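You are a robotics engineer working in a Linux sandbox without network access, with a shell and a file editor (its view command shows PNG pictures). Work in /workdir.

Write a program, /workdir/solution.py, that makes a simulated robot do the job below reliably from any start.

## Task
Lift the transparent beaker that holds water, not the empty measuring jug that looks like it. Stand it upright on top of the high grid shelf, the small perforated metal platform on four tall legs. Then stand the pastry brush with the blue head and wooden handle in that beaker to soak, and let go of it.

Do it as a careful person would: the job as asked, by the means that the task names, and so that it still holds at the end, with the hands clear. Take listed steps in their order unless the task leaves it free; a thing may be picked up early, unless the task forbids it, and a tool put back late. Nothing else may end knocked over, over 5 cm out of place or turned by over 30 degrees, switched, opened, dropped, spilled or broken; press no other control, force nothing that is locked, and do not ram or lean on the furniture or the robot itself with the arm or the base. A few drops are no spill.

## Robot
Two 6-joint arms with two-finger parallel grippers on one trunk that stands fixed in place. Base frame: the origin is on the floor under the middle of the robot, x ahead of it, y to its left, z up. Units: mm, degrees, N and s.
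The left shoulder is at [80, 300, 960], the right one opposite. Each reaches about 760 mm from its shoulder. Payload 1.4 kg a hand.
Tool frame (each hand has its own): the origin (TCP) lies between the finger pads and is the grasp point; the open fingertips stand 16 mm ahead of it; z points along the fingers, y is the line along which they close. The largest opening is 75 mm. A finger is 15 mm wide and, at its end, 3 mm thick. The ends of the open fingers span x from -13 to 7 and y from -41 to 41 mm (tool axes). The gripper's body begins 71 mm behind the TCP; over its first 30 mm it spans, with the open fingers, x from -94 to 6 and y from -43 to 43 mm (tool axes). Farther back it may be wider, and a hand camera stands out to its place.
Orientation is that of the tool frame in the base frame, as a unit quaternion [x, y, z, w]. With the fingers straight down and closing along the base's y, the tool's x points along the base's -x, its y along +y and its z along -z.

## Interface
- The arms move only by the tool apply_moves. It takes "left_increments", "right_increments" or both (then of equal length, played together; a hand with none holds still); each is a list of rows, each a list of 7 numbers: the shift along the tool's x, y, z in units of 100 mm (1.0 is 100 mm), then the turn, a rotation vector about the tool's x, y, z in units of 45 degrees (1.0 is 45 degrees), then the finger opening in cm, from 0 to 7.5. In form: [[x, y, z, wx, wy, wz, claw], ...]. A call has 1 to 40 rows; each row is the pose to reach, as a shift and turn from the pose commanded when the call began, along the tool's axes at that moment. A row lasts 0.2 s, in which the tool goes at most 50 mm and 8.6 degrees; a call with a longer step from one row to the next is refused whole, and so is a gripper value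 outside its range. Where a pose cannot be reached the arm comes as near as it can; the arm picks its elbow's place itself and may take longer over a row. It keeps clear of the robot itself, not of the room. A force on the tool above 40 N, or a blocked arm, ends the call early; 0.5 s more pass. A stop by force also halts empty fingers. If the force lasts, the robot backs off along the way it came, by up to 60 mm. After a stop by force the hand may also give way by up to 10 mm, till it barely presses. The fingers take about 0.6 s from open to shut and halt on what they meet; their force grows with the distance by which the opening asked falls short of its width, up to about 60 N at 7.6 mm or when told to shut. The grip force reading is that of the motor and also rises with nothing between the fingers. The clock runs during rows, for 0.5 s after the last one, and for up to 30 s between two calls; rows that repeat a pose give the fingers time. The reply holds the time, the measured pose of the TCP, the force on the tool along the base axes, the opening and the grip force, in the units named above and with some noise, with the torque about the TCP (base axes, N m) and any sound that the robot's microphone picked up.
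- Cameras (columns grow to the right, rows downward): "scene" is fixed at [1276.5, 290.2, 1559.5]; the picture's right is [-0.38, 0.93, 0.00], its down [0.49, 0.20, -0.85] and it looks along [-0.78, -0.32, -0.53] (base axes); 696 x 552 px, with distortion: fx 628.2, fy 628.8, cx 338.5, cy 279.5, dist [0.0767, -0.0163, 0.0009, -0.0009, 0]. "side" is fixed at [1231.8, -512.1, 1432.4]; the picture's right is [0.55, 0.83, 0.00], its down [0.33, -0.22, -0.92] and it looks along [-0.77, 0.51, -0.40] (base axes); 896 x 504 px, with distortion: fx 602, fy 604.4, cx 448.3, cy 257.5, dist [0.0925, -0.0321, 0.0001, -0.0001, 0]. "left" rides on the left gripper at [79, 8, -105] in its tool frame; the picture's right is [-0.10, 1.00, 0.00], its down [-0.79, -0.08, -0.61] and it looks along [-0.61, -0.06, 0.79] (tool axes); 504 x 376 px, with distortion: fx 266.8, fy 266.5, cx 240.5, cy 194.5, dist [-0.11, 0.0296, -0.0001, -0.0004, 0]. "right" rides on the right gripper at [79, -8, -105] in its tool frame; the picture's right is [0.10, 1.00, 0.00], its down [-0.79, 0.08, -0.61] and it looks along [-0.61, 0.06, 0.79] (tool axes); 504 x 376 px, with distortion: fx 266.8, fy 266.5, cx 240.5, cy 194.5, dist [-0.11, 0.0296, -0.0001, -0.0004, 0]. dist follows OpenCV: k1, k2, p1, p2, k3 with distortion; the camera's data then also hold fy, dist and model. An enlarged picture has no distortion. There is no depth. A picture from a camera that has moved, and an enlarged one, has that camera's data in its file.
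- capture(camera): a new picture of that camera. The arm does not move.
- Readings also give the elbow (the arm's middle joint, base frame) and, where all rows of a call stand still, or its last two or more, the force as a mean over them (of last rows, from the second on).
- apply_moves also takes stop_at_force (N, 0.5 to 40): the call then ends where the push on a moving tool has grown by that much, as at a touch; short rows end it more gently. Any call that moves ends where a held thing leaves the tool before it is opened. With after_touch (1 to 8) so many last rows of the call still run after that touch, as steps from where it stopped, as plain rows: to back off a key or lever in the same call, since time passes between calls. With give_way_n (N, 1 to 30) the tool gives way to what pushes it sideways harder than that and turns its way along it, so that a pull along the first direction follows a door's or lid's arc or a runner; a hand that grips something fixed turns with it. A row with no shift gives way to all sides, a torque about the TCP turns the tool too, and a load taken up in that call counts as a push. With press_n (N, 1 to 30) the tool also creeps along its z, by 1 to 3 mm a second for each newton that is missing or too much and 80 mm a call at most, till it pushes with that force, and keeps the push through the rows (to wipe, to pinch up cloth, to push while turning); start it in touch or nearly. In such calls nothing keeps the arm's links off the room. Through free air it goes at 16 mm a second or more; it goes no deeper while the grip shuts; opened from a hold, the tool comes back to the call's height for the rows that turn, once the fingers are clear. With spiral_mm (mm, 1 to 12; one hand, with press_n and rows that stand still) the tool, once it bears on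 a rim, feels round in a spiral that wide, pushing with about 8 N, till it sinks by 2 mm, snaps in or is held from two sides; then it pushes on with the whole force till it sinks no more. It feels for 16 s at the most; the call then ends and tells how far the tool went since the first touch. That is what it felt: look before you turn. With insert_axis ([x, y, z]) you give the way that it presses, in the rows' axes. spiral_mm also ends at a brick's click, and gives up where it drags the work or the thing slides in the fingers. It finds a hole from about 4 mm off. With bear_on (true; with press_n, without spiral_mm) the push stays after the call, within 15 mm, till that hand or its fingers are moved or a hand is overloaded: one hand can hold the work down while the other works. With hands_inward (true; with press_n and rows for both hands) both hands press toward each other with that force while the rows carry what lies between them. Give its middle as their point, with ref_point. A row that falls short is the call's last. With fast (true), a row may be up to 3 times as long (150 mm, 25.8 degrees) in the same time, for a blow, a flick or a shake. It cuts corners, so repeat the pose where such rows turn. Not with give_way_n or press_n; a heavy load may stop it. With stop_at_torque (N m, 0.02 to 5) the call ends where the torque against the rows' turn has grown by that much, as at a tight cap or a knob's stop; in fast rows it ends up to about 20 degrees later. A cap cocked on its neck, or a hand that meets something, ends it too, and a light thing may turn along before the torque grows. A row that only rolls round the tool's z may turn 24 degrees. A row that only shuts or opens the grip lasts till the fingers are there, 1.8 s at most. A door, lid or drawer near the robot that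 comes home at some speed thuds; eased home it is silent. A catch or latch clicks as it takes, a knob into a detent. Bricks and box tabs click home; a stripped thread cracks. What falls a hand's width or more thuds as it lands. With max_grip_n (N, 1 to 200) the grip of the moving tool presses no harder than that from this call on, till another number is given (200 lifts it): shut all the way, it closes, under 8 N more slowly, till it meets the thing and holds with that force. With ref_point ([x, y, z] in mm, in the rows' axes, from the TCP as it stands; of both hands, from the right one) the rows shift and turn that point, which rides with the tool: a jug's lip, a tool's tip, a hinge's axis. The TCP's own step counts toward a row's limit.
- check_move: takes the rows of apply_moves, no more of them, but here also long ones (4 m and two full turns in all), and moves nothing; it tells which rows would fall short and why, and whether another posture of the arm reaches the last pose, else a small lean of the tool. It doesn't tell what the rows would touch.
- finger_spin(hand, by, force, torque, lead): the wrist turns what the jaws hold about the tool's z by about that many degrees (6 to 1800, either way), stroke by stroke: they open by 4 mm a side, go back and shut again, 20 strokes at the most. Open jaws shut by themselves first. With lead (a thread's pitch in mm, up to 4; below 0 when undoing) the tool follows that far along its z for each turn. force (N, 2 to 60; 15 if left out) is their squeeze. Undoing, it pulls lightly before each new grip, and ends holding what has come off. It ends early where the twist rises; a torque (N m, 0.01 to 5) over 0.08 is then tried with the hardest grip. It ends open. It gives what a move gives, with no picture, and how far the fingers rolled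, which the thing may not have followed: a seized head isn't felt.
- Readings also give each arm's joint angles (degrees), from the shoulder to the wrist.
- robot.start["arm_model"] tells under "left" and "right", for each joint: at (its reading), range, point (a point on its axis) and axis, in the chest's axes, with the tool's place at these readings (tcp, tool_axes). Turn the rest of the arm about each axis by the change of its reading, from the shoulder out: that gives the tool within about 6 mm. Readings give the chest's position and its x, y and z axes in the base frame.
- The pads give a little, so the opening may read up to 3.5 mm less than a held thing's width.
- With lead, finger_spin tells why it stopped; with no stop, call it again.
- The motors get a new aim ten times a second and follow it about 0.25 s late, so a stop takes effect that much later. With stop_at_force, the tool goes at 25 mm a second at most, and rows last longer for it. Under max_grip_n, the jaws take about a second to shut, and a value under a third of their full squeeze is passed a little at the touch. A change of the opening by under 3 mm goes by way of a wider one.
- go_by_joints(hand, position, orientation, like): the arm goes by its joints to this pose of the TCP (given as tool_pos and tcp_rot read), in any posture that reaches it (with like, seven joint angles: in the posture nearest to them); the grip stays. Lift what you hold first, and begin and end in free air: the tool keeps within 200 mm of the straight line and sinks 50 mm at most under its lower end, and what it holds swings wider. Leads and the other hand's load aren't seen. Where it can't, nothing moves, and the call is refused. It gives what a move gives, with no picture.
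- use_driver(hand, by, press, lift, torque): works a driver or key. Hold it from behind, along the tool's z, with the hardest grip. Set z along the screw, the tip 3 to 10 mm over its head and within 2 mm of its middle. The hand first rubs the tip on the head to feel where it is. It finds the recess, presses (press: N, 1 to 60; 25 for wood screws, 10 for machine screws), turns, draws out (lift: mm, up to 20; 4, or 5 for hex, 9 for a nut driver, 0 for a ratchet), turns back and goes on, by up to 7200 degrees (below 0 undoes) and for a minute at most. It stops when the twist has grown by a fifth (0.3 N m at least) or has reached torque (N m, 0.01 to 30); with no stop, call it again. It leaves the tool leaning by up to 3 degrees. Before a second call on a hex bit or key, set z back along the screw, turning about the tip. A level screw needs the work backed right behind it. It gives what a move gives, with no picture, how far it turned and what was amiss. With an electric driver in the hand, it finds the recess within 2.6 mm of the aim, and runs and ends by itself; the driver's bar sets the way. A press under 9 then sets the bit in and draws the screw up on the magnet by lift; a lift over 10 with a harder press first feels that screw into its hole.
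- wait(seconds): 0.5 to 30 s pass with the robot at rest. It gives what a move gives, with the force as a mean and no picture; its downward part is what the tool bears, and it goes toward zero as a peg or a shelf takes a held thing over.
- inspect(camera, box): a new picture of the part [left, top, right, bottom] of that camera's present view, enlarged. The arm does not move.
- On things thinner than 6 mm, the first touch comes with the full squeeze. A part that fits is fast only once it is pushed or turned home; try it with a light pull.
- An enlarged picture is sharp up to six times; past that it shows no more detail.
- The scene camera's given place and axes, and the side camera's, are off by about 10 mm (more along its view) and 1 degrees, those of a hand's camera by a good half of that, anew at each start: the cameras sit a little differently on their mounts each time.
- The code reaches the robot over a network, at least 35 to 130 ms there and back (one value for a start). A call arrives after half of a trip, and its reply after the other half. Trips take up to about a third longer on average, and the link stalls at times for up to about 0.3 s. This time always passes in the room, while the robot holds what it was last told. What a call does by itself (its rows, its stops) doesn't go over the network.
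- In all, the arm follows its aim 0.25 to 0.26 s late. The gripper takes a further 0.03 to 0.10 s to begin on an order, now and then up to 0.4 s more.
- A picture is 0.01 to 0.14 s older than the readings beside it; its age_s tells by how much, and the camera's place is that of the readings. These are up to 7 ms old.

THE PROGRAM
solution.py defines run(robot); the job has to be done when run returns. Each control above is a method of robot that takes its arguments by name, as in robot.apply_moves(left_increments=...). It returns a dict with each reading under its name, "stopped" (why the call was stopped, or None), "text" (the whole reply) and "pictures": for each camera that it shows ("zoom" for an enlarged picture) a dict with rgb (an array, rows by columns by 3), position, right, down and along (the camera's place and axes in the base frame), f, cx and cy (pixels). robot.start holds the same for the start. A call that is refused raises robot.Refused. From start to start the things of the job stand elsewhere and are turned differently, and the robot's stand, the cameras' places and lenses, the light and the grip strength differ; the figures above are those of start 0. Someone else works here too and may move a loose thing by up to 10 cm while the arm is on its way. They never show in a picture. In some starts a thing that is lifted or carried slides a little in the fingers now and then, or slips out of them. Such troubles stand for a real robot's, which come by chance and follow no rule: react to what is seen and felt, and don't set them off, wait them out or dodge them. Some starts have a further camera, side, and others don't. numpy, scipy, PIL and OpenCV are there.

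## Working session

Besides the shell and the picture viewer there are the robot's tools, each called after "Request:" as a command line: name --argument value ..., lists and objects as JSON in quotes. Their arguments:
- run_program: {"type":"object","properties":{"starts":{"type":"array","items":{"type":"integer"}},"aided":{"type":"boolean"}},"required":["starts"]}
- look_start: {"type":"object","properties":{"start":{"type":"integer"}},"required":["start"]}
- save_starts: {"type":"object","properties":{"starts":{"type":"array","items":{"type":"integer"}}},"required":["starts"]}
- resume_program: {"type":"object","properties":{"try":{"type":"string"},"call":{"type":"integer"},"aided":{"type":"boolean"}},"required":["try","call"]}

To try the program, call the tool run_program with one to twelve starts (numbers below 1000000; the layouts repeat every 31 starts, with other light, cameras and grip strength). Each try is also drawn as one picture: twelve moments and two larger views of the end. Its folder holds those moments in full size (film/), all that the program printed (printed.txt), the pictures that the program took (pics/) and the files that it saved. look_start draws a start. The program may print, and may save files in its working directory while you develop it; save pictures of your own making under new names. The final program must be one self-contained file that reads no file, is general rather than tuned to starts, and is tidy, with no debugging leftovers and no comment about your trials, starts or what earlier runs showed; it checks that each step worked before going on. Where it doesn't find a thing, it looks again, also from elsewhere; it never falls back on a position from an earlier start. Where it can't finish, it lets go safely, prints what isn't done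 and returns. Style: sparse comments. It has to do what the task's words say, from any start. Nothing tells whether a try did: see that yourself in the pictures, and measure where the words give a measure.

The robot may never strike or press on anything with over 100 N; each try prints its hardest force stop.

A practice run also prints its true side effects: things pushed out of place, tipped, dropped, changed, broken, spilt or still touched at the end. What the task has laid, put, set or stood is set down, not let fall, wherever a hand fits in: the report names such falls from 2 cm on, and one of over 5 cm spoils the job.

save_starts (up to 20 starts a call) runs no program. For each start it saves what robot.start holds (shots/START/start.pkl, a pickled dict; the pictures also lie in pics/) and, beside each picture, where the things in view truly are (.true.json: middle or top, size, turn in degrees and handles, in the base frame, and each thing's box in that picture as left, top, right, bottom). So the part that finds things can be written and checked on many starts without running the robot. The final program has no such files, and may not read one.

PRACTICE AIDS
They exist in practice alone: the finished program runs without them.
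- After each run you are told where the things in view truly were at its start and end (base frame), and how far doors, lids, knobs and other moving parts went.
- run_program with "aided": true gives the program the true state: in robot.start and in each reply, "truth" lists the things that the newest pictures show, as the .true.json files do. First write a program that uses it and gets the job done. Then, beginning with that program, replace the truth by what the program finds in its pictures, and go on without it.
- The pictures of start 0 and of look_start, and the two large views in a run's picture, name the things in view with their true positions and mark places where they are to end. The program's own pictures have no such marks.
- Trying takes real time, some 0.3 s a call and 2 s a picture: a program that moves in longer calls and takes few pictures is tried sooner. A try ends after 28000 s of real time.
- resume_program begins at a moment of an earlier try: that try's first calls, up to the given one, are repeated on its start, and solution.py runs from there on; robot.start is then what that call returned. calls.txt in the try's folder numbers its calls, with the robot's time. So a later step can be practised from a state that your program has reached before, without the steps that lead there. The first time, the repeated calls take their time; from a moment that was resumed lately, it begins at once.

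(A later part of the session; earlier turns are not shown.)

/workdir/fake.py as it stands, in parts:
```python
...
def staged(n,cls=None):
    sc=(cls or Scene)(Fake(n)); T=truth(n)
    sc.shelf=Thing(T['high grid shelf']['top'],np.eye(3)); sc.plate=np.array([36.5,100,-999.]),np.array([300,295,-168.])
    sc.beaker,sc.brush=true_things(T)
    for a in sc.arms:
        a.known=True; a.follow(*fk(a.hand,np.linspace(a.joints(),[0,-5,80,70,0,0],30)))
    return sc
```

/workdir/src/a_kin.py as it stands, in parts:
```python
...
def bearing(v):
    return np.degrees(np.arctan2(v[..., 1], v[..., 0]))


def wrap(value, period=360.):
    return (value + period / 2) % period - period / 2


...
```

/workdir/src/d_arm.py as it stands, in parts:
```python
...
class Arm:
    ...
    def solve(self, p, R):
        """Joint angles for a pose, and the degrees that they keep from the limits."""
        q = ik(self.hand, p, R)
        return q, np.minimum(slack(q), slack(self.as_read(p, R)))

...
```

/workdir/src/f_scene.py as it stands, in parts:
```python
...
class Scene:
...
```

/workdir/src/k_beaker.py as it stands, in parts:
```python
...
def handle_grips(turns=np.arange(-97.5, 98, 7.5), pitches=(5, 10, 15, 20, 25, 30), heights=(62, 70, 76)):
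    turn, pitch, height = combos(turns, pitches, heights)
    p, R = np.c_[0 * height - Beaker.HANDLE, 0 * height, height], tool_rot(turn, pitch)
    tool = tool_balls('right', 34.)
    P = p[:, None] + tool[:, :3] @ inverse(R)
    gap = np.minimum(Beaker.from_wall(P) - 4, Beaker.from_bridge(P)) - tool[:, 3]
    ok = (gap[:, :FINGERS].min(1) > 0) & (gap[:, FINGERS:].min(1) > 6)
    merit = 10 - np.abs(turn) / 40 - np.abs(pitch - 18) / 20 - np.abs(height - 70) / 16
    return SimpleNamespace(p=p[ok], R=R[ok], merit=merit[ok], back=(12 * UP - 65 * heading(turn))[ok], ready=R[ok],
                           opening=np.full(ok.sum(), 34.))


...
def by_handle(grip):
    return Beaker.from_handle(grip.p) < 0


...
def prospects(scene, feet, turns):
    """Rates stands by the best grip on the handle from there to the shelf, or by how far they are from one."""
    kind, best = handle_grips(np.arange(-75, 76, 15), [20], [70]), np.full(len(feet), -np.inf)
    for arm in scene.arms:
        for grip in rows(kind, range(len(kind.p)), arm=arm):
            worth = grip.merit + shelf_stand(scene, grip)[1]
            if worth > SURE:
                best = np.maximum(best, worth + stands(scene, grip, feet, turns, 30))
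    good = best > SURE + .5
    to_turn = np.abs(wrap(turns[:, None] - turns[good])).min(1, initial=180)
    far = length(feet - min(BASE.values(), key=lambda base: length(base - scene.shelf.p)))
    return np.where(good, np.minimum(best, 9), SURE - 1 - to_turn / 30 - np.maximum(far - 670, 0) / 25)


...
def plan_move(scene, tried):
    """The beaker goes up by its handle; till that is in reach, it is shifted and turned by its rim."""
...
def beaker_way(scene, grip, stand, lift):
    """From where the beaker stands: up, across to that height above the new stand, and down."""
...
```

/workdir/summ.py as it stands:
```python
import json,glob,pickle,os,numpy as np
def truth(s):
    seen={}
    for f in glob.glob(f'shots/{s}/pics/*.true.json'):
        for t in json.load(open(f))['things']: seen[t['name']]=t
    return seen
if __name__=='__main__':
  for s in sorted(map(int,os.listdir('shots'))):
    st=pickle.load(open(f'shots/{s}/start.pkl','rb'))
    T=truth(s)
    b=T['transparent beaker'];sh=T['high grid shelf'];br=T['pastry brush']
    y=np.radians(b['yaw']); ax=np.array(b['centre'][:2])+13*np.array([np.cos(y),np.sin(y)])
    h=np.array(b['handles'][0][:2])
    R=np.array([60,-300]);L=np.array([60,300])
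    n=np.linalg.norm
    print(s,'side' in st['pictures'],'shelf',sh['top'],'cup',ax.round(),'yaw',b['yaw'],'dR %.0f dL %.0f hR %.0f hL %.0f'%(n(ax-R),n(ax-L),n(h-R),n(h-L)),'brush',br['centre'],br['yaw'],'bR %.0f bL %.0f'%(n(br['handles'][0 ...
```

```bash
cd /workdir && cat src/m_brush.py src/n_soak.py
```

```text
# ---------------------------------------------------------------- grips on the brush, and poses for it

BRUSH_OPENING = 36.
NEAR_END = 150.  # a grip beyond this place on the handle stays above the beaker's rim
LEAN = 27.
WAIST = 122.  # the handle is narrowest here, so a pinch does not squeeze it along
SNUG = 25.  # the grip force for the brush


def brush_grips(places, pitches, leans, twists=(0,), lying=False):
    """Grips in the brush's frame; one with a twist turns the lying brush into line as the fingers shut."""
    place, way, pitch, lean, twist = combos(places, [0, 180], pitches, leans, twists)
    R, spot = spin([1., 0, 0], lean) @ tool_rot(way, pitch), np.outer(place, [1, 0, 0])
    if lying:
        corner = np.c_[np.clip(.7 * (90 - pitch) - 1, -8, 6), 0 * pitch, 0 * pitch + 16]
        p = spot + np.outer(np.abs(lean) / 7 - Brush.THICK / 2, UP) - apply(R, corner)
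    else:
        p = spot - R @ [-3, 0, 5]
    turn = spin(UP, twist)
    return SimpleNamespace(p=p, R=R, at=spot + apply(turn, p - spot), turned=turn @ R, place=place, pitch=pitch,
                           lean=lean, twist=twist, opening=np.interp(np.abs(twist), [0, 58], [40, 75]))


def in_hand(p, R):
    """The brush in the frame of a tool that has this pose in the brush's own frame."""
    return Brush(np.zeros(3), np.eye(3)).seen_from(p, R)


def tool_for(held, p, R):
    """The tool's poses that give the held thing these poses."""
    R = R @ held.R.T
    return p - R @ held.p, R


def best_dip(scene, arm, held):
    """The pose, head down and leaning in the beaker, to which this hold can best bring the brush."""
    side, twist = combos(np.arange(0, 360, 15), np.arange(0, 360, 15))
    R = spin(UP, side) @ spin([0., 1, 0], LEAN - 90) @ spin([1., 0, 0], twist)
    low = np.abs(R[:, 2, 1]) * Brush.WIDE / 2 + np.abs(R[:, 2, 2]) * Brush.THICK / 2
    p = scene.beaker.p - 14 * heading(side) + np.outer(low + 6, UP)
    at, turn = tool_for(held, p, R)
    ease = np.zeros(len(p))
    for step in (0, 120 * UP, 50 * UP, -75 * turn[..., 2]):
        ok = ease > -np.inf
        ease[ok] = np.minimum(ease[ok], comfort(scene, arm, (at + step)[ok], turn[ok], BRUSH_OPENING, but=scene.brush))
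    q = arm.solve(at + 120 * UP, turn)[0]
    ease -= np.maximum(50 - q[:, 2], 0) / 40 + np.abs(q[:, 4:]).sum(1) / 400
    k = ease.argmax()
    return Brush(p[k], R[k]), ease[k]


def hands_apart(giver, held, taker, p, R):
    """The gap between the two hands for grips of the taker, given in the brush's frame, while each comes or goes."""
    def cloud(arm, p, R):
        tool = tool_balls(arm.hand, BRUSH_OPENING)
        tool = np.r_[tool, tool - [0, 0, 28, 0], tool - [0, 0, 56, 0]]
        return p[..., None, :] + tool[:, :3] @ inverse(R), tool[:, 3]

    (theirs, r0), (ours, r1) = cloud(giver, -held.p @ held.R, held.R.T), cloud(taker, p, R)
    gap = (cdist(ours.reshape(-1, 3), theirs) - r0).min(1).reshape(len(p), -1) - r1
    return np.minimum(gap.min(1), (Brush.distance(ours) - r1)[:, FINGERS:TOOL_BALLS].min(1))


def takers_grips(scene, arm):
    """Grips in free air with their merit: near the end to dip the brush, or in the middle to pass it back."""
    grips = brush_grips([85, 168, 182], np.arange(50, 126, 15), np.arange(0, 360, 90))
    ends = grips.place > NEAR_END
    ease = np.repeat([best_dip(scene, arm, in_hand(grips.p[k], grips.R[k]))[1] if ends[k] else -6
                      for k in range(0, len(ends), 4)], 4)
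    grips.dips = ease[ends].max() > -np.inf
    grips.merit = ease - np.abs(grips.pitch - 90) / 100 - (grips.lean % 180 > 0) / 4 - (grips.place > 175) / 5
    return grips


def plan_handover(scene, giver, held, grips, over):
    """The taker's grip and a pose of the brush, about over that point, where the two hands can meet."""
    taker = giver.other
    merit = grips.merit + np.interp(hands_apart(giver, held, taker, grips.p, grips.R), [8, 9, 25], [-1e3, -1, 0])
    q = scene.rng.uniform([-45, -25, 48, -70, -68, -95], [45, 70, 125, 70, 68, 95], (40000, 6))
    q[:, 0] += bearing(over - BASE[taker.hand])
    p, R = fk(taker.hand, q)
    ok = (length((p - over)[:, :2]) < 260) & (p[:, 2] > over[2] + 70) & (p[:, 2] < over[2] + 380)
    q, p, R, best = q[ok], p[ok], R[ok], None
    for k in np.argsort(-merit)[:10]:
        if merit[k] < -100 or best and merit[k] < best.score:
            break
        turn = R @ grips.R[k].T
        tip = p - turn @ grips.p[k]
        pose, middle = tool_for(held, tip, turn), tip + turn @ [100, 0, 0]
        (own, free), ready = giver.solve(*pose), taker.solve(p - 55 * R[..., 2], R)
        free = np.min([free, ready[1], giver.solve(pose[0] - 55 * pose[1][..., 2], pose[1])[1], own[:, 2] - 35], 0)
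        score = merit[k] + np.minimum(free - 14, 0) / 12 - length(middle - over - 170 * UP) / 200
        score -= np.maximum(scene.shelf.p[0] - 30 - middle[:, 0], 0) / 80  # stay well over the table
        some = [j for j in np.argsort(np.where(free > 3, -score, np.inf))[:60] if free[j] > 3]
        for j in some:
            if best and score[j] < best.score:
                break
            (ours, r0), (theirs, r1) = balls(giver.hand, own[j], 20.), balls(taker.hand, np.array([q[j], ready[0][j]]), 20.)
            apart = cdist(ours, theirs.reshape(-1, 3)).reshape(len(r0), 2, -1).min(1) - r0[:, None] - r1
            apart[:TOOL_BALLS, :TOOL_BALLS] = np.inf
            room = min(scene.gaps(giver, own[j], 20., held, scene.brush, True).min(), apart.min() - ELBOW_ROOM,
                       scene.gaps(taker, np.array([q[j], ready[0][j]]), BRUSH_OPENING, None, scene.brush, True).min())
            if room > 30:
                best = SimpleNamespace(score=score[j], p=grips.p[k], R=grips.R[k], brush=Brush(tip[j], turn[j]))
    return best


def lift_step(arm, p, height):
    return height * (UP + .3 * heading(bearing(BASE[arm.hand] - p)))


def ranked_picks(scene):
    """The grips that can be taken on the lying brush, the best first."""
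    brush, picks = scene.brush, []
    for twist in range(-60, 61, 15):
        grips = brush_grips([75, 90, 105, WAIST, 160, 180], np.r_[42:60:3, 60:121:10], np.arange(-18, 19, 6), [twist], True)
        merit = -(grips.lean * grips.opening / 260) ** 2 - (twist / 26) ** 2 - np.maximum(55 - grips.pitch, 0) / 12
        merit -= np.abs(grips.place - WAIST) / 80 + np.maximum(WAIST - grips.place, 0) / 40
        p, R, opening = brush.at(grips.at), brush.R @ grips.turned, grips.opening[0]
        spot = np.outer(grips.place, [1, 0, 0])[:, None]
        swept = brush.at(spot + (Brush.BALLS[:, :3] - spot) @ spin(UP, twist).T)
        has_room = (scene.from_fixtures(swept).min(1) > 3) | (twist == 0)
        for arm in scene.arms:
            q, free = arm.solve(p, R)
            free = np.min([free] + [arm.solve(p + lift_step(arm, brush.p, up), R)[1] + 2 for up in (35, 60)], 0)
            ok = np.flatnonzero((free > 0) & has_room)
            P, radii = balls(arm.hand, q[ok], opening)
            gap = np.minimum(scene.gaps(arm, q[ok], opening, None, brush, True), brush.away(P) - radii + 3)
            gap[:, TOOL_BALLS:] -= 16
            palm = gap[:, FINGERS:].min(1)
            score = merit[ok] + np.minimum(palm - 14, 0) / 8 + np.minimum(free[ok] - 12, 0) / 7
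            fits = (palm > 4) & (gap[:, :FINGERS].min(1) > -8)
            grips.score = np.zeros(len(p))
            grips.score[ok] = score
            picks += rows(grips, ok[fits], arm=arm)
    return sorted(picks, key=lambda pick: -pick.score)


def plan_pick(scene):
    """The best grip from which the brush can get into the beaker, directly or by way of the other hand."""
    picks, takes = ranked_picks(scene), {arm: takers_grips(scene, arm) for arm in scene.arms}
    ends = [pick for pick in picks if pick.place > NEAR_END and takes[pick.arm].dips][:60]
    direct = [(pick.score + best_dip(scene, pick.arm, in_hand(pick.p, pick.R))[1], pick) for pick in ends]
    score, best = max([(-np.inf, None)] + direct, key=lambda entry: entry[0])
    for dips in (True, False) if score < -3.5 else ():
        useful = [pick for pick in picks if takes[pick.arm.other].dips == dips == (pick.place < NEAR_END)]
        useful.sort(key=lambda pick: -pick.score - 1.5 * takes[pick.arm.other].merit.max())
        for pick in useful[:8]:
            grips, over = takes[pick.arm.other], scene.brush.at(Brush.MIDDLE)
            if pick.score - 2 > score and plan_handover(scene, pick.arm, in_hand(pick.p, pick.R), grips, over):
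                return pick
    return best


def plan_laying(scene, arm, near):
    """A pose of the hand that lays the brush on the table near that point, as flat as its hold allows."""
    turn, tilt, flip, x, y = combos(np.arange(0, 360, 15), [0, 12, 25, 40], np.arange(0, 360, 90), [0, 40], [-70, 0, 70])
    R = spin(UP, turn) @ spin([0., 1, 0], -tilt) @ spin([1., 0, 0], flip)
    body, p = Brush.BALLS[:, :3] @ inverse(R), near + np.c_[x, y, 0 * x] - R @ Brush.MIDDLE
    p[:, 2] = scene.table() + 7 - body[..., 2].min(1)
    ease = np.where(scene.from_fixtures(p[:, None] + body).min(1) > 6, -tilt / 10 - np.hypot(x, y) / 100, -np.inf)
    p, R = tool_for(arm.held, p, R)
    steps = 12 * UP, 60 * UP, 12 * UP - 50 * R[..., 2]
    ease += np.min([comfort(scene, arm, p + step, R, BRUSH_OPENING) for step in steps], 0) - 4 * np.abs(R[:, 2, 1])
    if ease.max() == -np.inf:
        raise Trouble('there is no place to lay the brush down')
    return p[ease.argmax()], R[ease.argmax()]


# ---------------------------------------------------------------- moving the brush

def find_brush(scene):
    def search(views):
        return search_brush(views, spots[np.abs(scene.from_fixtures(spots)) < 6])

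    scene.brush, spots = None, ground(scene, 4, shelf=True)
    scene.brush = find(scene, search, brush_match, scene.brush_spot, steep=(35, 85))
    if scene.brush is None:
        raise Trouble('the brush was not found')
    scene.brush_spot = scene.brush.at(Brush.MIDDLE)


def sight_brush(scene, arm, brush, shift, turn, pivot):
    """The brush as the camera of the hand that goes for it sees it."""
    view = scene.look(arm)

    def rate(p, R):
        return brush_match(view, p, R, 1.5)

    seen = refine(rate, brush, shift, turn, pivot, brush.R)
    scene.note('sightb', [view], brush, seen)
    if seen.rated(rate) < .3:
        raise Trouble('the brush is no longer where it was seen')
    return seen


def draw_back(arm, way):
    arm.grip(max(arm.claw, BRUSH_OPENING))
    p, R = arm.pose()
    arm.line(p + way, R, .3)


def pick_up(scene, pick):
    arm = pick.arm

    def pose(height):
        return scene.brush.at(pick.at) + lift_step(arm, scene.brush.p, height), scene.brush.R @ pick.turned

    def check():
        scene.brush = sight_brush(scene, arm, scene.brush, [1.5, 3, 1], [0, 0, 1.5], [pick.place, 0, 0])

    scene.park(arm.other)
    arm.grip(pick.opening)
    above = pose(60)
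    scene.travel(arm, arm.solve(*above)[0])
    try:
        check()
        arm.line(*pose(14), .4)
        arm.settle(*pose(14), 1.5)
        check()
        p, R = pose(0)
        arm.settle(p + 12 * UP, R)
        arm.line(p - 11 * UP, R, .12)
        scene.note('down')
        arm.grip(0., SNUG)
        scene.note('shut')
        if not 5 < arm.opening < Brush.width(pick.place) + 5:
            raise Trouble('the fingers did not get the brush')
        arm.held, scene.brush = in_hand(pick.p, pick.R), None
    except Trouble:
        arm.grip(pick.opening)
        raise
    finally:
        arm.line(*above, .3)


def watch(scene, arm, count=1, also=np.zeros((0, 3))):
    """Lets the other hand's camera tell how the brush sits in this hand, from so many good views."""
    brush, views = arm.held.carried(*arm.pose()), []
    for _ in range(count + 2):
        view = scene.view_from(arm.other, np.r_[brush.at(Brush.MARKS), also], (220, 420), (5, 70), views)
        if view is None or arm.opening < EMPTY:
            break
        views.append(view)
        seen = search_held(views, arm.held.carried(*arm.pose()), *arm.pose())
        scene.note('sightb', views, brush, seen)
        evidence = ratings(brush_match, views, seen)
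        if (evidence > .7).sum() >= count:
            arm.held = seen.seen_from(*arm.pose())
            return views
        if evidence.max() > .5:
            brush = seen
    raise Trouble('the brush was not seen well in the hand')


def hand_over(scene, giver):
    taker = giver.other
    watch(scene, giver)
    plan = plan_handover(scene, giver, giver.held, takers_grips(scene, taker), scene.brush_spot)
    if plan is None:
        raise Trouble('the hands cannot meet')
    scene.note('handover', plan)

    def pose(back):
        brush = giver.held.carried(*giver.pose())
        return brush.at(plan.p - back * plan.R[:, 2]), brush.R @ plan.R

    def check():
        seen = sight_brush(scene, taker, giver.held.carried(*giver.pose()), [1.5, 4, 4], [0, 2, 2], plan.p)
        giver.held = seen.seen_from(*giver.pose())
        if hands_apart(giver, giver.held, taker, plan.p[None], plan.R[None])[0] < 2:
            raise Trouble('the brush has slid, and the hands would touch')

    scene.park(taker)
    scene.travel(giver, giver.solve(*tool_for(giver.held, plan.brush.p, plan.brush.R))[0])
    taker.grip(BRUSH_OPENING)
    scene.travel(taker, taker.solve(*pose(55))[0])
    check()
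    leaver = taker
    try:
        taker.line(*pose(20), .3)
        taker.settle(*pose(20), 2.)
        check()
        taker.line(*pose(0), .2)
        taker.settle(*pose(0), 1.5)
        taker.grip(0., SNUG)
        scene.note('taken')
        if not 4 < taker.opening < 30:
            raise Trouble('the other hand did not get the brush')
        leaver, taker.held, giver.held = giver, in_hand(plan.p, plan.R), None
    finally:
        draw_back(leaver, -55 * leaver.pose()[1][:, 2])


def can_dip(scene, arm):
    return (-arm.held.p @ arm.held.R)[0] > NEAR_END - 10 and best_dip(scene, arm, arm.held)[1] > -np.inf


def confirm_beaker(scene, views):
    """Whether the beaker still stands about where it was seen; if not, it is looked for again."""
    def rate(p, R):
        return sum(beaker_match(view, p, R) for view in views)

    beaker = refine(rate, scene.beaker, [4, 4, 2], [0, 0, 2])
    scene.note('confirm', ratings(beaker_match, views, beaker), beaker)
    if ratings(beaker_match, views, beaker).max() < .4:
        find_beaker(scene, beaker.p)
        return False
    scene.beaker = beaker
    return True


def dip(scene, arm):
    """Lowers the brush head first to the beaker's bottom and lets it lean on the rim."""
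    other, goal, tip = arm.other, best_dip(scene, arm, arm.held)[0], scene.beaker.p
    p, R = tool_for(arm.held, goal.p, goal.R)
    scene.park(other)
    scene.travel(arm, arm.solve(p + 120 * UP, R)[0])
    if not confirm_beaker(scene, watch(scene, arm, 2, scene.beaker.at(Beaker.MARKS))):
        raise Trouble('the beaker was no longer where it had been seen')
    goal.p += scene.beaker.p - tip
    p, R = tool_for(arm.held, goal.p, goal.R)
    if comfort(scene, arm, p + np.outer([0, 50, 120], UP), np.array([R] * 3), BRUSH_OPENING).min() == -np.inf:
        raise Trouble('the brush has slid too far for this posture')
    scene.park(other)
    for height in (120, 30):
        arm.line(p + height * UP, R, .3)
        arm.settle(p + height * UP, R, 2.)
    arm.line(p - 3 * UP, R, .15)
    scene.note('dipped', goal)
    arm.held, scene.brush = None, goal
    draw_back(arm, -75 * R[:, 2])


def soaks(scene):
    """Whether the brush is seen to stand in the beaker, with its head at the bottom."""
    targets, views = np.r_[scene.beaker.at(Beaker.MARKS), scene.beaker.at(ring(70, 190, np.arange(0, 360, 90)))], []
    scene.brush = scene.brush or Brush(scene.beaker.p, spin([0., 1, 0], -90))
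    for arm in scene.arms * 2:
        view = scene.view_from(arm, targets, (240, 420), (10, 60), views)
        views += [view] if view else []
        if view and len(views) > 1:
            brush = search_standing(views, scene.beaker)
            scene.note('final', views, scene.brush, brush)
            tip = brush.p - scene.beaker.p
            if np.sort(ratings(brush_match, views, brush))[-2] > .45 and length(tip[:2]) < 50 and tip[2] < 22:
                scene.brush = brush
                return confirm_beaker(scene, views) or on_shelf(scene)
    return False


def lay_down(scene, arm):
    p, R = plan_laying(scene, arm, scene.brush_spot)
    scene.park(arm.other)
    scene.travel(arm, arm.solve(p + 60 * UP, R)[0])
    arm.line(p - 2 * UP, R, .2)
    arm.held = None
    draw_back(arm, 12 * UP - 50 * R[:, 2])


def soak_brush(scene):
    failures, dipped = 0, False
    for turn in range(16):
        for arm in scene.arms:
            arm.held = arm.held if arm.opening >= EMPTY else None
        arm = next((arm for arm in scene.arms if arm.held), None)
        if arm is None:
            if not on_shelf(scene):
                shelve_beaker(scene)
            if dipped and soaks(scene):
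                return
            if turn >= 12:
                break
            find_brush(scene)
            scene.note('foundb')
            pick, failures, dipped = plan_pick(scene), 0, False
            if pick is None:
                raise Trouble('the brush is out of reach')
            scene.note('pick', pick)
        try:
            if arm is None:
                pick_up(scene, pick)
            elif failures >= 3 or turn >= 14 or not on_shelf(scene):
                lay_down(scene, arm)
            elif can_dip(scene, arm):
                dipped = True
                dip(scene, arm)
            else:
                hand_over(scene, arm)
        except Trouble as trouble:
            print(trouble)
            failures += 1
    raise Trouble('the brush could not be stood in the beaker')
```

```bash
cd /workdir && nproc && cat tmp/dev_common.py tmp/test_all.py && (time python tmp/pl1.py) 2>&1 | tail -120
```

```text
2

import pickle, time
np.set_printoptions(suppress=True,linewidth=220,precision=1)
def truth_of(r): return {t['name']: t for t in r['truth']}
def true_beaker(T):
    b=T['transparent beaker']; c=np.array(b['centre'])+13*heading(b['yaw']); c[2]=b['foot_top_z'][0]
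    return Beaker(c,spin(UP,b['yaw']))
def true_brush(T):
    r=T['pastry brush']; e=heading(r['yaw'])
    return Brush(np.array(r['centre'])+103*e-.5*UP,spin(UP,r['yaw']+180))
def dump(scene,**more):
    pickle.dump(dict(views=[dict(rgb=v.rgb,position=v.p,right=v.R[:,0],down=v.R[:,1],along=v.R[:,2],f=v.f[0],fy=v.f[1],cx=v.c[0],cy=v.c[1],dist=v.dist,hand=v.arm.hand,read=v.read,opening=v.opening,tool=v.arm.true(v.read,v.arm.errors,v.load),tag=getattr(v,'tag',''),T=getattr(v,'T',None)) for v in scene.views],
        shelf=(scene.shelf.p,scene.shelf.R) if scene.shelf else None,plate=scene.plate,errors=[a.errors for a in scene.arms],**more),open('views.pkl','wb'))
def truths(sc):
    if 'truth' not in sc.robot.start: return False
    for cam in ('scene','side'):
        if cam in sc.robot.start['pictures']: sc.T.update(truth_of(sc.robot.capture(camera=cam)))
    return True
def brush_err(sc,b):
    r=sc.T['pastry brush']; c=np.array(r['centre'])+sc.off; e=unit(np.array(r['handles'][0])-np.array(r['centre']))
    return 'err %s axis %.0f'%(((b.at([103,0,0])-c)@b.R).round(0),angle(e,b.R[:,0]))
def note(sc,tag,*a):
    if tag=='surveyed':
        if sc.T: sc.off=sc.shelf.p-sc.T['high grid shelf']['top']
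        print('off',sc.off,len(sc.views)); return
    if tag=='plan':
        grip,stand=a; print('plan',grip.arm.hand,grip.opening,grip.p,'pitch',round(np.degrees(np.arcsin(-grip.R[2,2]))),round(grip.merit,1),round(grip.score,1),stand.p,round(bearing(stand.R[:,0]))); return
    if tag=='sight':
        v,b,rate,h,s=a; v.tag='sight'; old=sc.beaker or v.arm.held.carried(*v.arm.pose()); print('    sight ev %.2f handle %.2f/%.2f'%(b.rated(rate),h,s),'moved',b.p-old.p,'tilt %.0f'%angle(b.R[:,2],UP)); return
    if tag=='hang':
        vs,old,b=a
        for v in vs: v.tag='hang'; v.T=dict(old=(old.p,old.R),seen=(b.p,b.R))
        print('    #%d hang'%(len(sc.views)-1),ratings(hanging_match,vs,b).round(2).tolist(),'moved',b.p-old.p,'tilt %.0f turn %.0f'%(angle(b.R[:,2],UP),wrap(bearing(b.R[:,0])-bearing(old.R[:,0]))),'at',((vs[0].arm.pose()[0]-b.p)@b.R).round()); return
    if tag=='pick':
        k=a[0]; print('pick',k.arm.hand,'place',k.place,'pitch',k.pitch,'lean',k.lean,'twist',k.twist,'score %.1f'%k.score); return
    if tag=='handover':
        k=a[0]; print('handover',k.p,'z',k.R[:,2],'y',k.R[:,1],'at',k.brush.at([100,0,0]),'score %.1f'%k.score); return
    aided=truths(sc) if tag in ('sightb','found','foundb','dipped','final','hover','down') else False
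    if tag=='confirm': print('    confirm',a[0].round(2).tolist(),a[1].p-sc.beaker.p); return
    if tag in('sightb','final'):
        vs,old,b=a
        for v in vs: v.tag=tag; v.T=dict(sc.T,old=(old.p,old.R),seen=(b.p,b.R),beaker_seen=(sc.beaker.p,sc.beaker.R))
        print('    #%d %s %s'%(len(sc.views)-1,v.arm.hand,tag),ratings(brush_match,vs,b).round(2).tolist(),'moved',(b.at([103,0,0])-old.at([103,0,0]))@old.R,np.degrees(logm(old.R.T@b.R)).round(),brush_err(sc,b) if aided else '',b.p-sc.beaker.p if tag=='final' else ''); return
    print('   ',tag,end=' ')
    if tag=='found': print('seen',sc.beaker.at([0,0,4])-sc.off,round(bearing(sc.beaker.R[:,0])),'views',len(sc.views),end=' ')
    if tag in ('found','hover') and aided: b=sc.T['transparent beaker']; print('true',sc.T.get('beaker',{}).get('top'),b['yaw'],b['tilt'],end=' ')
    if tag=='foundb':
        print(sc.brush.at([103,0,0])-sc.off,round(bearing(sc.brush.R[:,0])),'views',len(sc.views),brush_err(sc,sc.brush) if aided else '',end=' ')
        for v in sc.views[-2:]: v.tag='foundb'; v.T=dict(sc.T,seen=(sc.brush.p,sc.brush.R))
    if tag in ('dipped','final') and aided: r=sc.T['pastry brush']; print(r['centre'],r['foot_top_z'],r['tilt'],end=' ')
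    if tag=='dipped' and aided: print(brush_err(sc,a[0]),end=' ')
    if tag=='down':
        arm=min(sc.arms,key=lambda arm:arm.pose()[0][2]); p,R=arm.pose()
        print(np.sort((p+np.array([[x,s*arm.opening/2,16] for x in(6,-11) for s in(-1,1)])@R.T)[:,2]-sc.table()),'q',arm.read.round(),'trim',arm.trim,end=' ')
    for arm in sc.arms:
        if arm.claw==0 and arm.opening>1: print(' open',arm.hand,arm.opening,end='')
    print(flush=True)
Scene.note=note
_init=Scene.__init__
def init(sc,robot):
    global SC
    _init(sc,robot); SC=sc; sc.T=truth_of(robot.start) if 'truth' in robot.start else {}; sc.T0=dict(sc.T); sc.off=np.zeros(3)
Scene.__init__=init
class Spy:
    def __init__(s,robot): s.robot=robot
    def __getattr__(s,n): return getattr(s.robot,n)
    def check_move(s,**k):
        r=s.robot.check_move(**k)
        if 'fall short' in r['text']: print('   !! check',r['text'][:150],[a.read.round().tolist() for a in SC.arms])
        return r
    def apply_moves(s,**k):
        r=s.robot.apply_moves(**k); s.r=r
        return r
LOG=[]
_send=Arm.send
def send(arm,aims,**o):
    arm.robot.r=None; old=arm.aim; was=arm.read; LOG.append((arm.hand,old,was,aims,arm.trim))
    try: _send(arm,aims,**o)
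    except Trouble:
        r=arm.robot.r
        if r: print('   !! t=%.0f'%r['time'],' | '.join(l for l in r['text'].split('\n') if 'out of reach' in l)[:200],'was',was,'from',old,'to',aims[-1],len(aims),'read',arm.read,'F',r[arm.hand+'_force'],'other',arm.other.read)
        raise
Arm.send=send
_stray=Arm.stray
def stray(arm):
    print('   !! stray',arm.hand,'read',arm.read,'want',arm.want); _stray(arm)
Arm.stray=stray
_settle=Arm.settle
def settle(arm,p,R,within=1.):
    try: _settle(arm,p,R,within)
    except Trouble:
        print('   !! settle',arm.pose()[0]-p,arm.read,arm.trim); raise
Arm.settle=settle
_run=run
def run(robot):
    try: _run(Spy(robot))
    finally: dump(SC,T=SC.T0,off=SC.off,log=LOG)
0 [783.  -71.9] -4
    9.7 shelf right 34.0 pitch 25 9.6 9.6 q3 49 to [ 631. -252.] 5 Traceback (most recent call last):
  File "/workdir/tmp/pl1.py", line 22, in <module>
    sc=staged(n); sc.brush=None; go(sc,n)
                                 ~~^^^^^^
  File "/workdir/tmp/pl1.py", line 16, in go
    try: move_beaker(sc,grip,stand,lift); print('ok %.1f'%(time.time()-t),flush=True)
         ~~~~~~~~~~~^^^^^^^^^^^^^^^^^^^^
  File "<string>", line 1471, in move_beaker
TypeError: <lambda>() missing 1 required positional argument: 'b'

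real	0m1.286s
user	0m1.103s
sys	0m0.210s
```

```bash
cd /workdir && cat fake.py; cat tmp/test_all.py; ls runs | tail -5; ls runs/045* | head -40
```

```text
"""Kinematic stand-in for offline planning checks."""
import sys,time,glob,pickle,copy; sys.path.insert(0,'/workdir')
from dev import *
from summ import truth
exec(''.join(open(f).read() for f in sorted(glob.glob('/workdir/src/[a-x]_*.py'))))
GIVE=GIVE*0; DRAG=DRAG*0
np.set_printoptions(suppress=True,linewidth=220,precision=1)
class Fake:
    class Refused(Exception): pass
    def __init__(s,n):
        s.start=pickle.load(open(f'/workdir/shots/{n}/start.pkl','rb')); s.t=0; s.calls=0
        s.P={h:(np.array(s.start[h+'_tool_pos']),Rotation.from_quat(s.start[h+'_tcp_rot']).as_matrix()) for h in HANDS}; s.o={h:75. for h in HANDS}
    def reply(s):
        r={'stopped':None,'text':''}
        for h in HANDS: r.update({h+'_tool_pos':s.P[h][0],h+'_tcp_rot':Rotation.from_matrix(s.P[h][1]).as_quat(),h+'_opening':s.o[h],h+'_force':np.zeros(3)})
        return r
    def apply_moves(s,**k):
        for h in HANDS:
            if h+'_increments' in k:
                r=np.array(k[h+'_increments']); assert len(r)<=40; d=np.diff(np.r_[np.zeros((1,6)),r[:,:6]],axis=0)
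                assert length(d[:,:3]).max()<.5 and length(d[:,3:]).max()*45<8.6,(length(d[:,:3]).max(),length(d[:,3:]).max()*45)
                p,R=s.P[h]; s.P[h]=p+R@r[-1,:3]*100,R@rotv(r[-1,3:6]*np.pi/4); s.o[h]=r[-1,6]*10; s.t+=.2*len(r)+.5; s.calls+=1
        return s.reply()
    def check_move(s,**k): return {'text':''}
    def wait(s,seconds): s.t+=seconds; return s.reply()
def true_things(T):
    b=T['transparent beaker']; c=np.array(b['centre'])+13*heading(b['yaw']); c[2]=b['foot_top_z'][0]
    r=T['pastry brush']; e=heading(r['yaw'])
    return Beaker(c,spin(UP,b['yaw'])),Brush(np.array(r['centre'])+103*e-.5*UP,spin(UP,r['yaw']+180))
def staged(n,cls=None):
    sc=(cls or Scene)(Fake(n)); T=truth(n)
    sc.shelf=Thing(T['high grid shelf']['top'],np.eye(3)); sc.plate=np.array([36.5,100,-999.]),np.array([300,295,-168.])
    sc.beaker,sc.brush=true_things(T)
    for a in sc.arms:
        a.known=True; a.follow(*fk(a.hand,np.linspace(a.joints(),[0,-5,80,70,0,0],30)))
    return sc
_init=Scene.__init__
def init(sc,robot):
    global SC
    _init(sc,robot); SC=sc; sc.T=truth_of(robot.start) if 'truth' in robot.start else {}; sc.T0=dict(sc.T); sc.off=np.zeros(3)
Scene.__init__=init
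class Spy:
    def __init__(s,robot): s.robot=robot
    def __getattr__(s,n): return getattr(s.robot,n)
    def check_move(s,**k):
        r=s.robot.check_move(**k)
        if 'fall short' in r['text']: print('   !! check',r['text'][:150],[a.read.round().tolist() for a in SC.arms])
        return r
    def apply_moves(s,**k):
        r=s.robot.apply_moves(**k); s.r=r
        return r
LOG=[]
_send=Arm.send
def send(arm,aims,**o):
    arm.robot.r=None; old=arm.aim; was=arm.read; LOG.append((arm.hand,old,was,aims,arm.trim))
    try: _send(arm,aims,**o)
    except Trouble:
        r=arm.robot.r
        if r: print('   !! t=%.0f'%r['time'],' | '.join(l for l in r['text'].split('\n') if 'out of reach' in l)[:200],'was',was,'from',old,'to',aims[-1],len(aims),'read',arm.read,'F',r[arm.hand+'_force'],'other',arm.other.read)
        raise
Arm.send=send
_stray=Arm.stray
def stray(arm):
    print('   !! stray',arm.hand,'read',arm.read,'want',arm.want); _stray(arm)
Arm.stray=stray
_settle=Arm.settle
def settle(arm,p,R,within=1.):
    try: _settle(arm,p,R,within)
    except Trouble:
        print('   !! settle',arm.pose()[0]-p,arm.read,arm.trim); raise
Arm.settle=settle
_run=run
def run(robot):
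    try: _run(Spy(robot))
    finally: dump(SC,T=SC.T0,off=SC.off,log=LOG)
048_start95
049_start95
050_start95
051_start95
052_start95
runs/045_start101:
calls.txt
film
film.png
pics
printed.txt
solution.py
views.pkl

runs/045_start102:
calls.txt
film
film.png
pics
printed.txt
solution.py
views.pkl

runs/045_start109:
calls.txt
film
film.png
pics
printed.txt
solution.py
views.pkl

runs/045_start118:
calls.txt
film
film.png
pics
printed.txt
solution.py
views.pkl

runs/045_start119:
calls.txt
film
film.png
```

```bash
cd /workdir && cat > tmp/pl4.py <<'EOF'
import sys; sys.path.insert(0,'.')
from fake import *
import fake
Scene.note=lambda *a:None
def go(sc,n):
    out=f'{n:2d} {sc.beaker.p[:2].round()} {round(bearing(sc.beaker.R[:,0])):4d} '
    for k in range(6):
        try: plan=plan_move(sc,k)
        except Trouble as e: out+=f' !!{e}'; break
        grip,stand,lift=plan.grip,plan.stand,plan.lift; arm=grip.arm; q=arm.solve(sc.beaker.at(grip.p),sc.beaker.R@grip.R)[0]
        kind=('H%+d'%round(bearing(grip.R[:,2]))) if by_handle(grip) else 'rim'
        out+=f" | {'SHELF' if lift==HIGH else 'shift'} {arm.hand[0]} {kind} p{round(np.degrees(np.arcsin(-grip.R[2,2])))} s{grip.score:.1f} q3={q[2]:.0f}"
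        if lift!=HIGH: out+=f" d{(stand.p-sc.beaker.p)[:2].round()} t{wrap(bearing(stand.R[:,0])-bearing(sc.beaker.R[:,0])):.0f}"
        else: out+=f" S{plan.score:.1f}"
        try: beaker_way(sc,grip,stand,lift)
        except Trouble as e: out+=' NOWAY'
        sc.beaker=stand
        if lift==HIGH: break
    print(out,flush=True)
if __name__=='__main__':
  for n in map(int,sys.argv[1:]) if sys.argv[1:] else range(31):
    sc=staged(n); sc.brush=None; go(sc,n)
EOF
time python tmp/pl4.py
```

```text
 0 [783. -72.]   -4  | SHELF r H+0 p25 s9.7 q3=49 S9.7
 1 [681. -84.]  173  | shift r rim p20 s4.5 q3=32 d[-24.  60.] t60 | shift l rim p17 s4.2 q3=39 d[0. 0.] t75 | SHELF r H+38 p25 s8.7 q3=38 S8.7
 2 [775. -58.]   91  | shift r rim p15 s1.1 q3=31 d[-60.  15.] t-30 | SHELF r H-60 p20 s7.5 q3=81 S7.5
 3 [673.  10.] -100  | SHELF l H+38 p20 s8.1 q3=43 S8.1
 4 [750.  -5.]    0  | SHELF r H+0 p25 s9.7 q3=52 S9.7
 5 [705. -70.]   47  | SHELF r H-60 p20 s7.4 q3=86 S7.4
 6 [764. -20.]  -26  | SHELF r H+38 p25 s8.7 q3=38 S8.7
 7 [701.  12.]  -36  | SHELF l H+0 p20 s9.1 q3=89 S9.1
 8 [720. -23.]  173  | shift l rim p15 s3.5 q3=37 d[-12.   0.] t-30 | shift l rim p17 s4.1 q3=35 d[0. 0.] t-30 | shift l rim p15 s3.5 q3=38 d[ 0. 60.] t-45 | SHELF r H-60 p20 s7.5 q3=70 S7.5
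 9 [734.  12.] -143  | shift l rim p17 s3.8 q3=32 d[-72.  15.] t45 | SHELF l H+30 p20 s8.4 q3=40 S8.3
10 [704. -81.]  -20  | SHELF r H+0 p25 s9.7 q3=62 S9.7
11 [703. -38.]  -25  | SHELF r H+7 p25 s9.5 q3=46 S9.5
12 [700.  45.]    0  | SHELF r H+0 p25 s9.7 q3=57 S9.7
13 [700.  -5.]    0  | SHELF r H+0 p25 s9.7 q3=73 S9.7
14 [750. -55.]    0  | SHELF r H+0 p25 s9.7 q3=66 S9.7
15 [712. -18.]  -24  | SHELF r H+15 p25 s9.3 q3=48 S9.3
16 [707. -92.]  -87  | shift l H+52 p25 s8.0 q3=32 d[-48.  45.] t60 | SHELF r H+0 p25 s9.7 q3=48 S9.7
17 [700.  -5.]    0  | SHELF r H+0 p25 s9.7 q3=73 S9.7
18 [764. -15.]  106  | shift l rim p7 s-2.3 q3=31 d[-48.  60.] t-45 | SHELF r H-52 p25 s8.3 q3=60 S8.3
19 [709. -91.]    1  | SHELF r H+0 p25 s9.7 q3=88 S9.7
20 [688. -64.] -169  | shift l rim p15 s3.5 q3=36 d[-24.  45.] t60 | shift l H+52 p25 s8.0 q3=33 d[  0. -60.] t75 | SHELF r H+7 p25 s9.5 q3=56 S9.5
21 [ 669. -102.]  -86  | shift l H+30 p25 s8.9 q3=42 d[ 0. 15.] t60 | SHELF r H+0 p25 s9.7 q3=64 S9.7
22 [750.  -5.]    0  | SHELF r H+0 p25 s9.7 q3=52 S9.7
23 [752. -94.] -104  | shift r rim p12 s0.1 q3=33 d[-36.  60.] t45 | SHELF r H+60 p20 s7.5 q3=39 S7.5
24 [734. -37.]    1  | SHELF r H+0 p25 s9.7 q3=69 S9.7
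25 [687. -14.] -179  | shift l rim p20 s5.0 q3=39 d[-24. -15.] t-60 | shift l rim p15 s3.5 q3=59 d[ 0. 45.] t-60 | SHELF r H-60 p20 s7.5 q3=89 S7.5
26 [713. -34.] -147  | shift l rim p10 s-1.5 q3=27 d[-48.  60.] t90 | SHELF r H+60 p20 s7.5 q3=45 S7.5
27 [718. -69.]   25  | SHELF r H-23 p25 s8.9 q3=85 S8.9
28 [794.  46.]   15  | SHELF r H+0 p20 s8.4 q3=31 S8.4
29 [680. -27.]  159  | shift l rim p15 s3.3 q3=42 d[-24.  30.] t-75 | shift l rim p20 s4.4 q3=39 d[0. 0.] t-60 | SHELF r H-7 p25 s9.5 q3=97 S9.5
30 [707.  11.]  177  | shift l rim p17 s3.5 q3=29 d[-48. -15.] t-75 | shift l rim p15 s3.5 q3=67 d[ 0. 45.] t-60 | SHELF r H-23 p25 s9.1 q3=90 S9.1
real	1m0.946s
user	0m58.243s
sys	0m1.699s
```

```bash
cd /workdir && cp -r src src_bak_1315 && python - <<'EOF'
f='src/k_beaker.py'; s=open(f).read()
s=s.replace("""    merit = 10 - np.abs(turn) / 40 - np.abs(pitch - 18) / 20 - np.abs(height - 70) / 16
""","""    # The flat sides of the handle give the firmest hold.
    merit = np.interp(np.abs(turn), [0, 15, 23, 30, 98], [10, 9, 8, 6.3, 5.5])
    merit -= np.abs(pitch - 18) / 20 + np.abs(height - 70) / 16
""")
s=s.replace("handle_grips(np.arange(-75, 76, 15), [20], [70])","handle_grips([-15, 0, 15], [20], [70])")
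open(f,'w').write(s)
EOF
time python tmp/pl4.py
```

```text
 0 [783. -72.]   -4  | SHELF r H+0 p25 s9.7 q3=49 S9.7
 1 [681. -84.]  173  | shift l rim p17 s4.0 q3=34 d[-24.  45.] t-45 | shift l rim p20 s5.0 q3=36 d[0. 0.] t-60 | shift l rim p22 s5.2 q3=35 d[0. 0.] t-45 | SHELF r H+0 p25 s9.6 q3=103 S9.6
 2 [775. -58.]   91  | shift r rim p15 s1.1 q3=31 d[-60.   0.] t-30 | shift l rim p15 s2.0 q3=32 d[ 0. 60.] t-30 | SHELF r H+0 p25 s9.7 q3=79 S9.7
 3 [673.  10.] -100  | shift l H+45 p25 s5.8 q3=45 d[0. 0.] t30 | SHELF l H+0 p20 s9.1 q3=57 S9.1
 4 [750.  -5.]    0  | SHELF r H+0 p25 s9.7 q3=52 S9.7
 5 [705. -70.]   47  | shift r rim p20 s4.8 q3=64 d[-12.  15.] t-30 | SHELF r H+0 p25 s9.2 q3=94 S9.2
 6 [764. -20.]  -26  | SHELF r H+23 p20 s6.5 q3=32 S6.5
 7 [701.  12.]  -36  | SHELF l H+0 p20 s9.1 q3=89 S9.1
 8 [720. -23.]  173  | shift l rim p15 s3.5 q3=37 d[-12.   0.] t-30 | shift l rim p17 s4.1 q3=35 d[0. 0.] t-30 | shift l rim p15 s3.5 q3=38 d[ 0. 30.] t-45 | shift l rim p20 s4.5 q3=38 d[ 0. 45.] t-45 | SHELF r H+0 p25 s9.7 q3=72 S9.7
 9 [734.  12.] -143  | shift l rim p15 s2.5 q3=35 d[-48.  30.] t60 | SHELF l H+15 p20 s8.1 q3=38 S8.1
10 [704. -81.]  -20  | SHELF r H+0 p25 s9.7 q3=62 S9.7
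11 [703. -38.]  -25  | SHELF r H+7 p25 s9.2 q3=46 S9.2
12 [700.  45.]    0  | SHELF r H+0 p25 s9.7 q3=57 S9.7
13 [700.  -5.]    0  | SHELF r H+0 p25 s9.7 q3=73 S9.7
14 [750. -55.]    0  | SHELF r H+0 p25 s9.7 q3=66 S9.7
15 [712. -18.]  -24  | SHELF r H+15 p25 s8.7 q3=48 S8.7
16 [707. -92.]  -87  | shift l H+52 p25 s5.3 q3=32 d[-48.  45.] t60 | SHELF r H+0 p25 s9.7 q3=48 S9.7
17 [700.  -5.]    0  | SHELF r H+0 p25 s9.7 q3=73 S9.7
18 [764. -15.]  106  | shift l rim p7 s-1.9 q3=26 d[-48.  15.] t-30 | shift l rim p17 s3.0 q3=40 d[ 0. 45.] t-45 | SHELF r H+0 p25 s9.5 q3=71 S9.5
19 [709. -91.]    1  | SHELF r H+0 p25 s9.7 q3=88 S9.7
20 [688. -64.] -169  | shift l rim p15 s3.5 q3=36 d[-24.  45.] t60 | shift l H+52 p25 s5.4 q3=33 d[  0. -60.] t75 | SHELF r H+7 p25 s9.2 q3=56 S9.2
21 [ 669. -102.]  -86  | shift l H+30 p25 s6.0 q3=42 d[ 0. 15.] t60 | SHELF r H+0 p25 s9.7 q3=64 S9.7
22 [750.  -5.]    0  | SHELF r H+0 p25 s9.7 q3=52 S9.7
23 [752. -94.] -104  | shift r rim p15 s3.2 q3=38 d[-36.  15.] t15 | shift l H+52 p20 s5.1 q3=41 d[ 0. 45.] t60 | SHELF r H+15 p25 s8.6 q3=38 S8.6
24 [734. -37.]    1  | SHELF r H+0 p25 s9.7 q3=69 S9.7
25 [687. -14.] -179  | shift l rim p20 s5.0 q3=39 d[-24. -15.] t-60 | shift l rim p15 s3.5 q3=59 d[ 0. 30.] t-60 | shift l rim p22 s5.5 q3=47 d[0. 0.] t-45 | SHELF r H+0 p25 s9.7 q3=94 S9.7
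26 [713. -34.] -147  | shift l rim p17 s3.7 q3=30 d[-48.  15.] t45 | shift l H+45 p25 s5.8 q3=42 d[  0. -15.] t75 | SHELF r H+0 p25 s9.4 q3=36 S9.4
27 [718. -69.]   25  | SHELF r H-23 p25 s7.5 q3=85 S7.5
28 [794.  46.]   15  | SHELF r H+0 p20 s8.4 q3=31 S8.4
29 [680. -27.]  159  | shift l rim p15 s3.3 q3=42 d[-24.  30.] t-75 | shift l rim p20 s4.4 q3=39 d[0. 0.] t-60 | SHELF r H-7 p25 s9.2 q3=97 S9.2
30 [707.  11.]  177  | shift l rim p17 s3.5 q3=29 d[-48. -15.] t-75 | shift l rim p17 s2.0 q3=43 d[ 0. 30.] t-75 | SHELF r H+0 p25 s9.4 q3=94 S9.4
real	1m3.180s
user	1m1.715s
sys	0m1.433s
```

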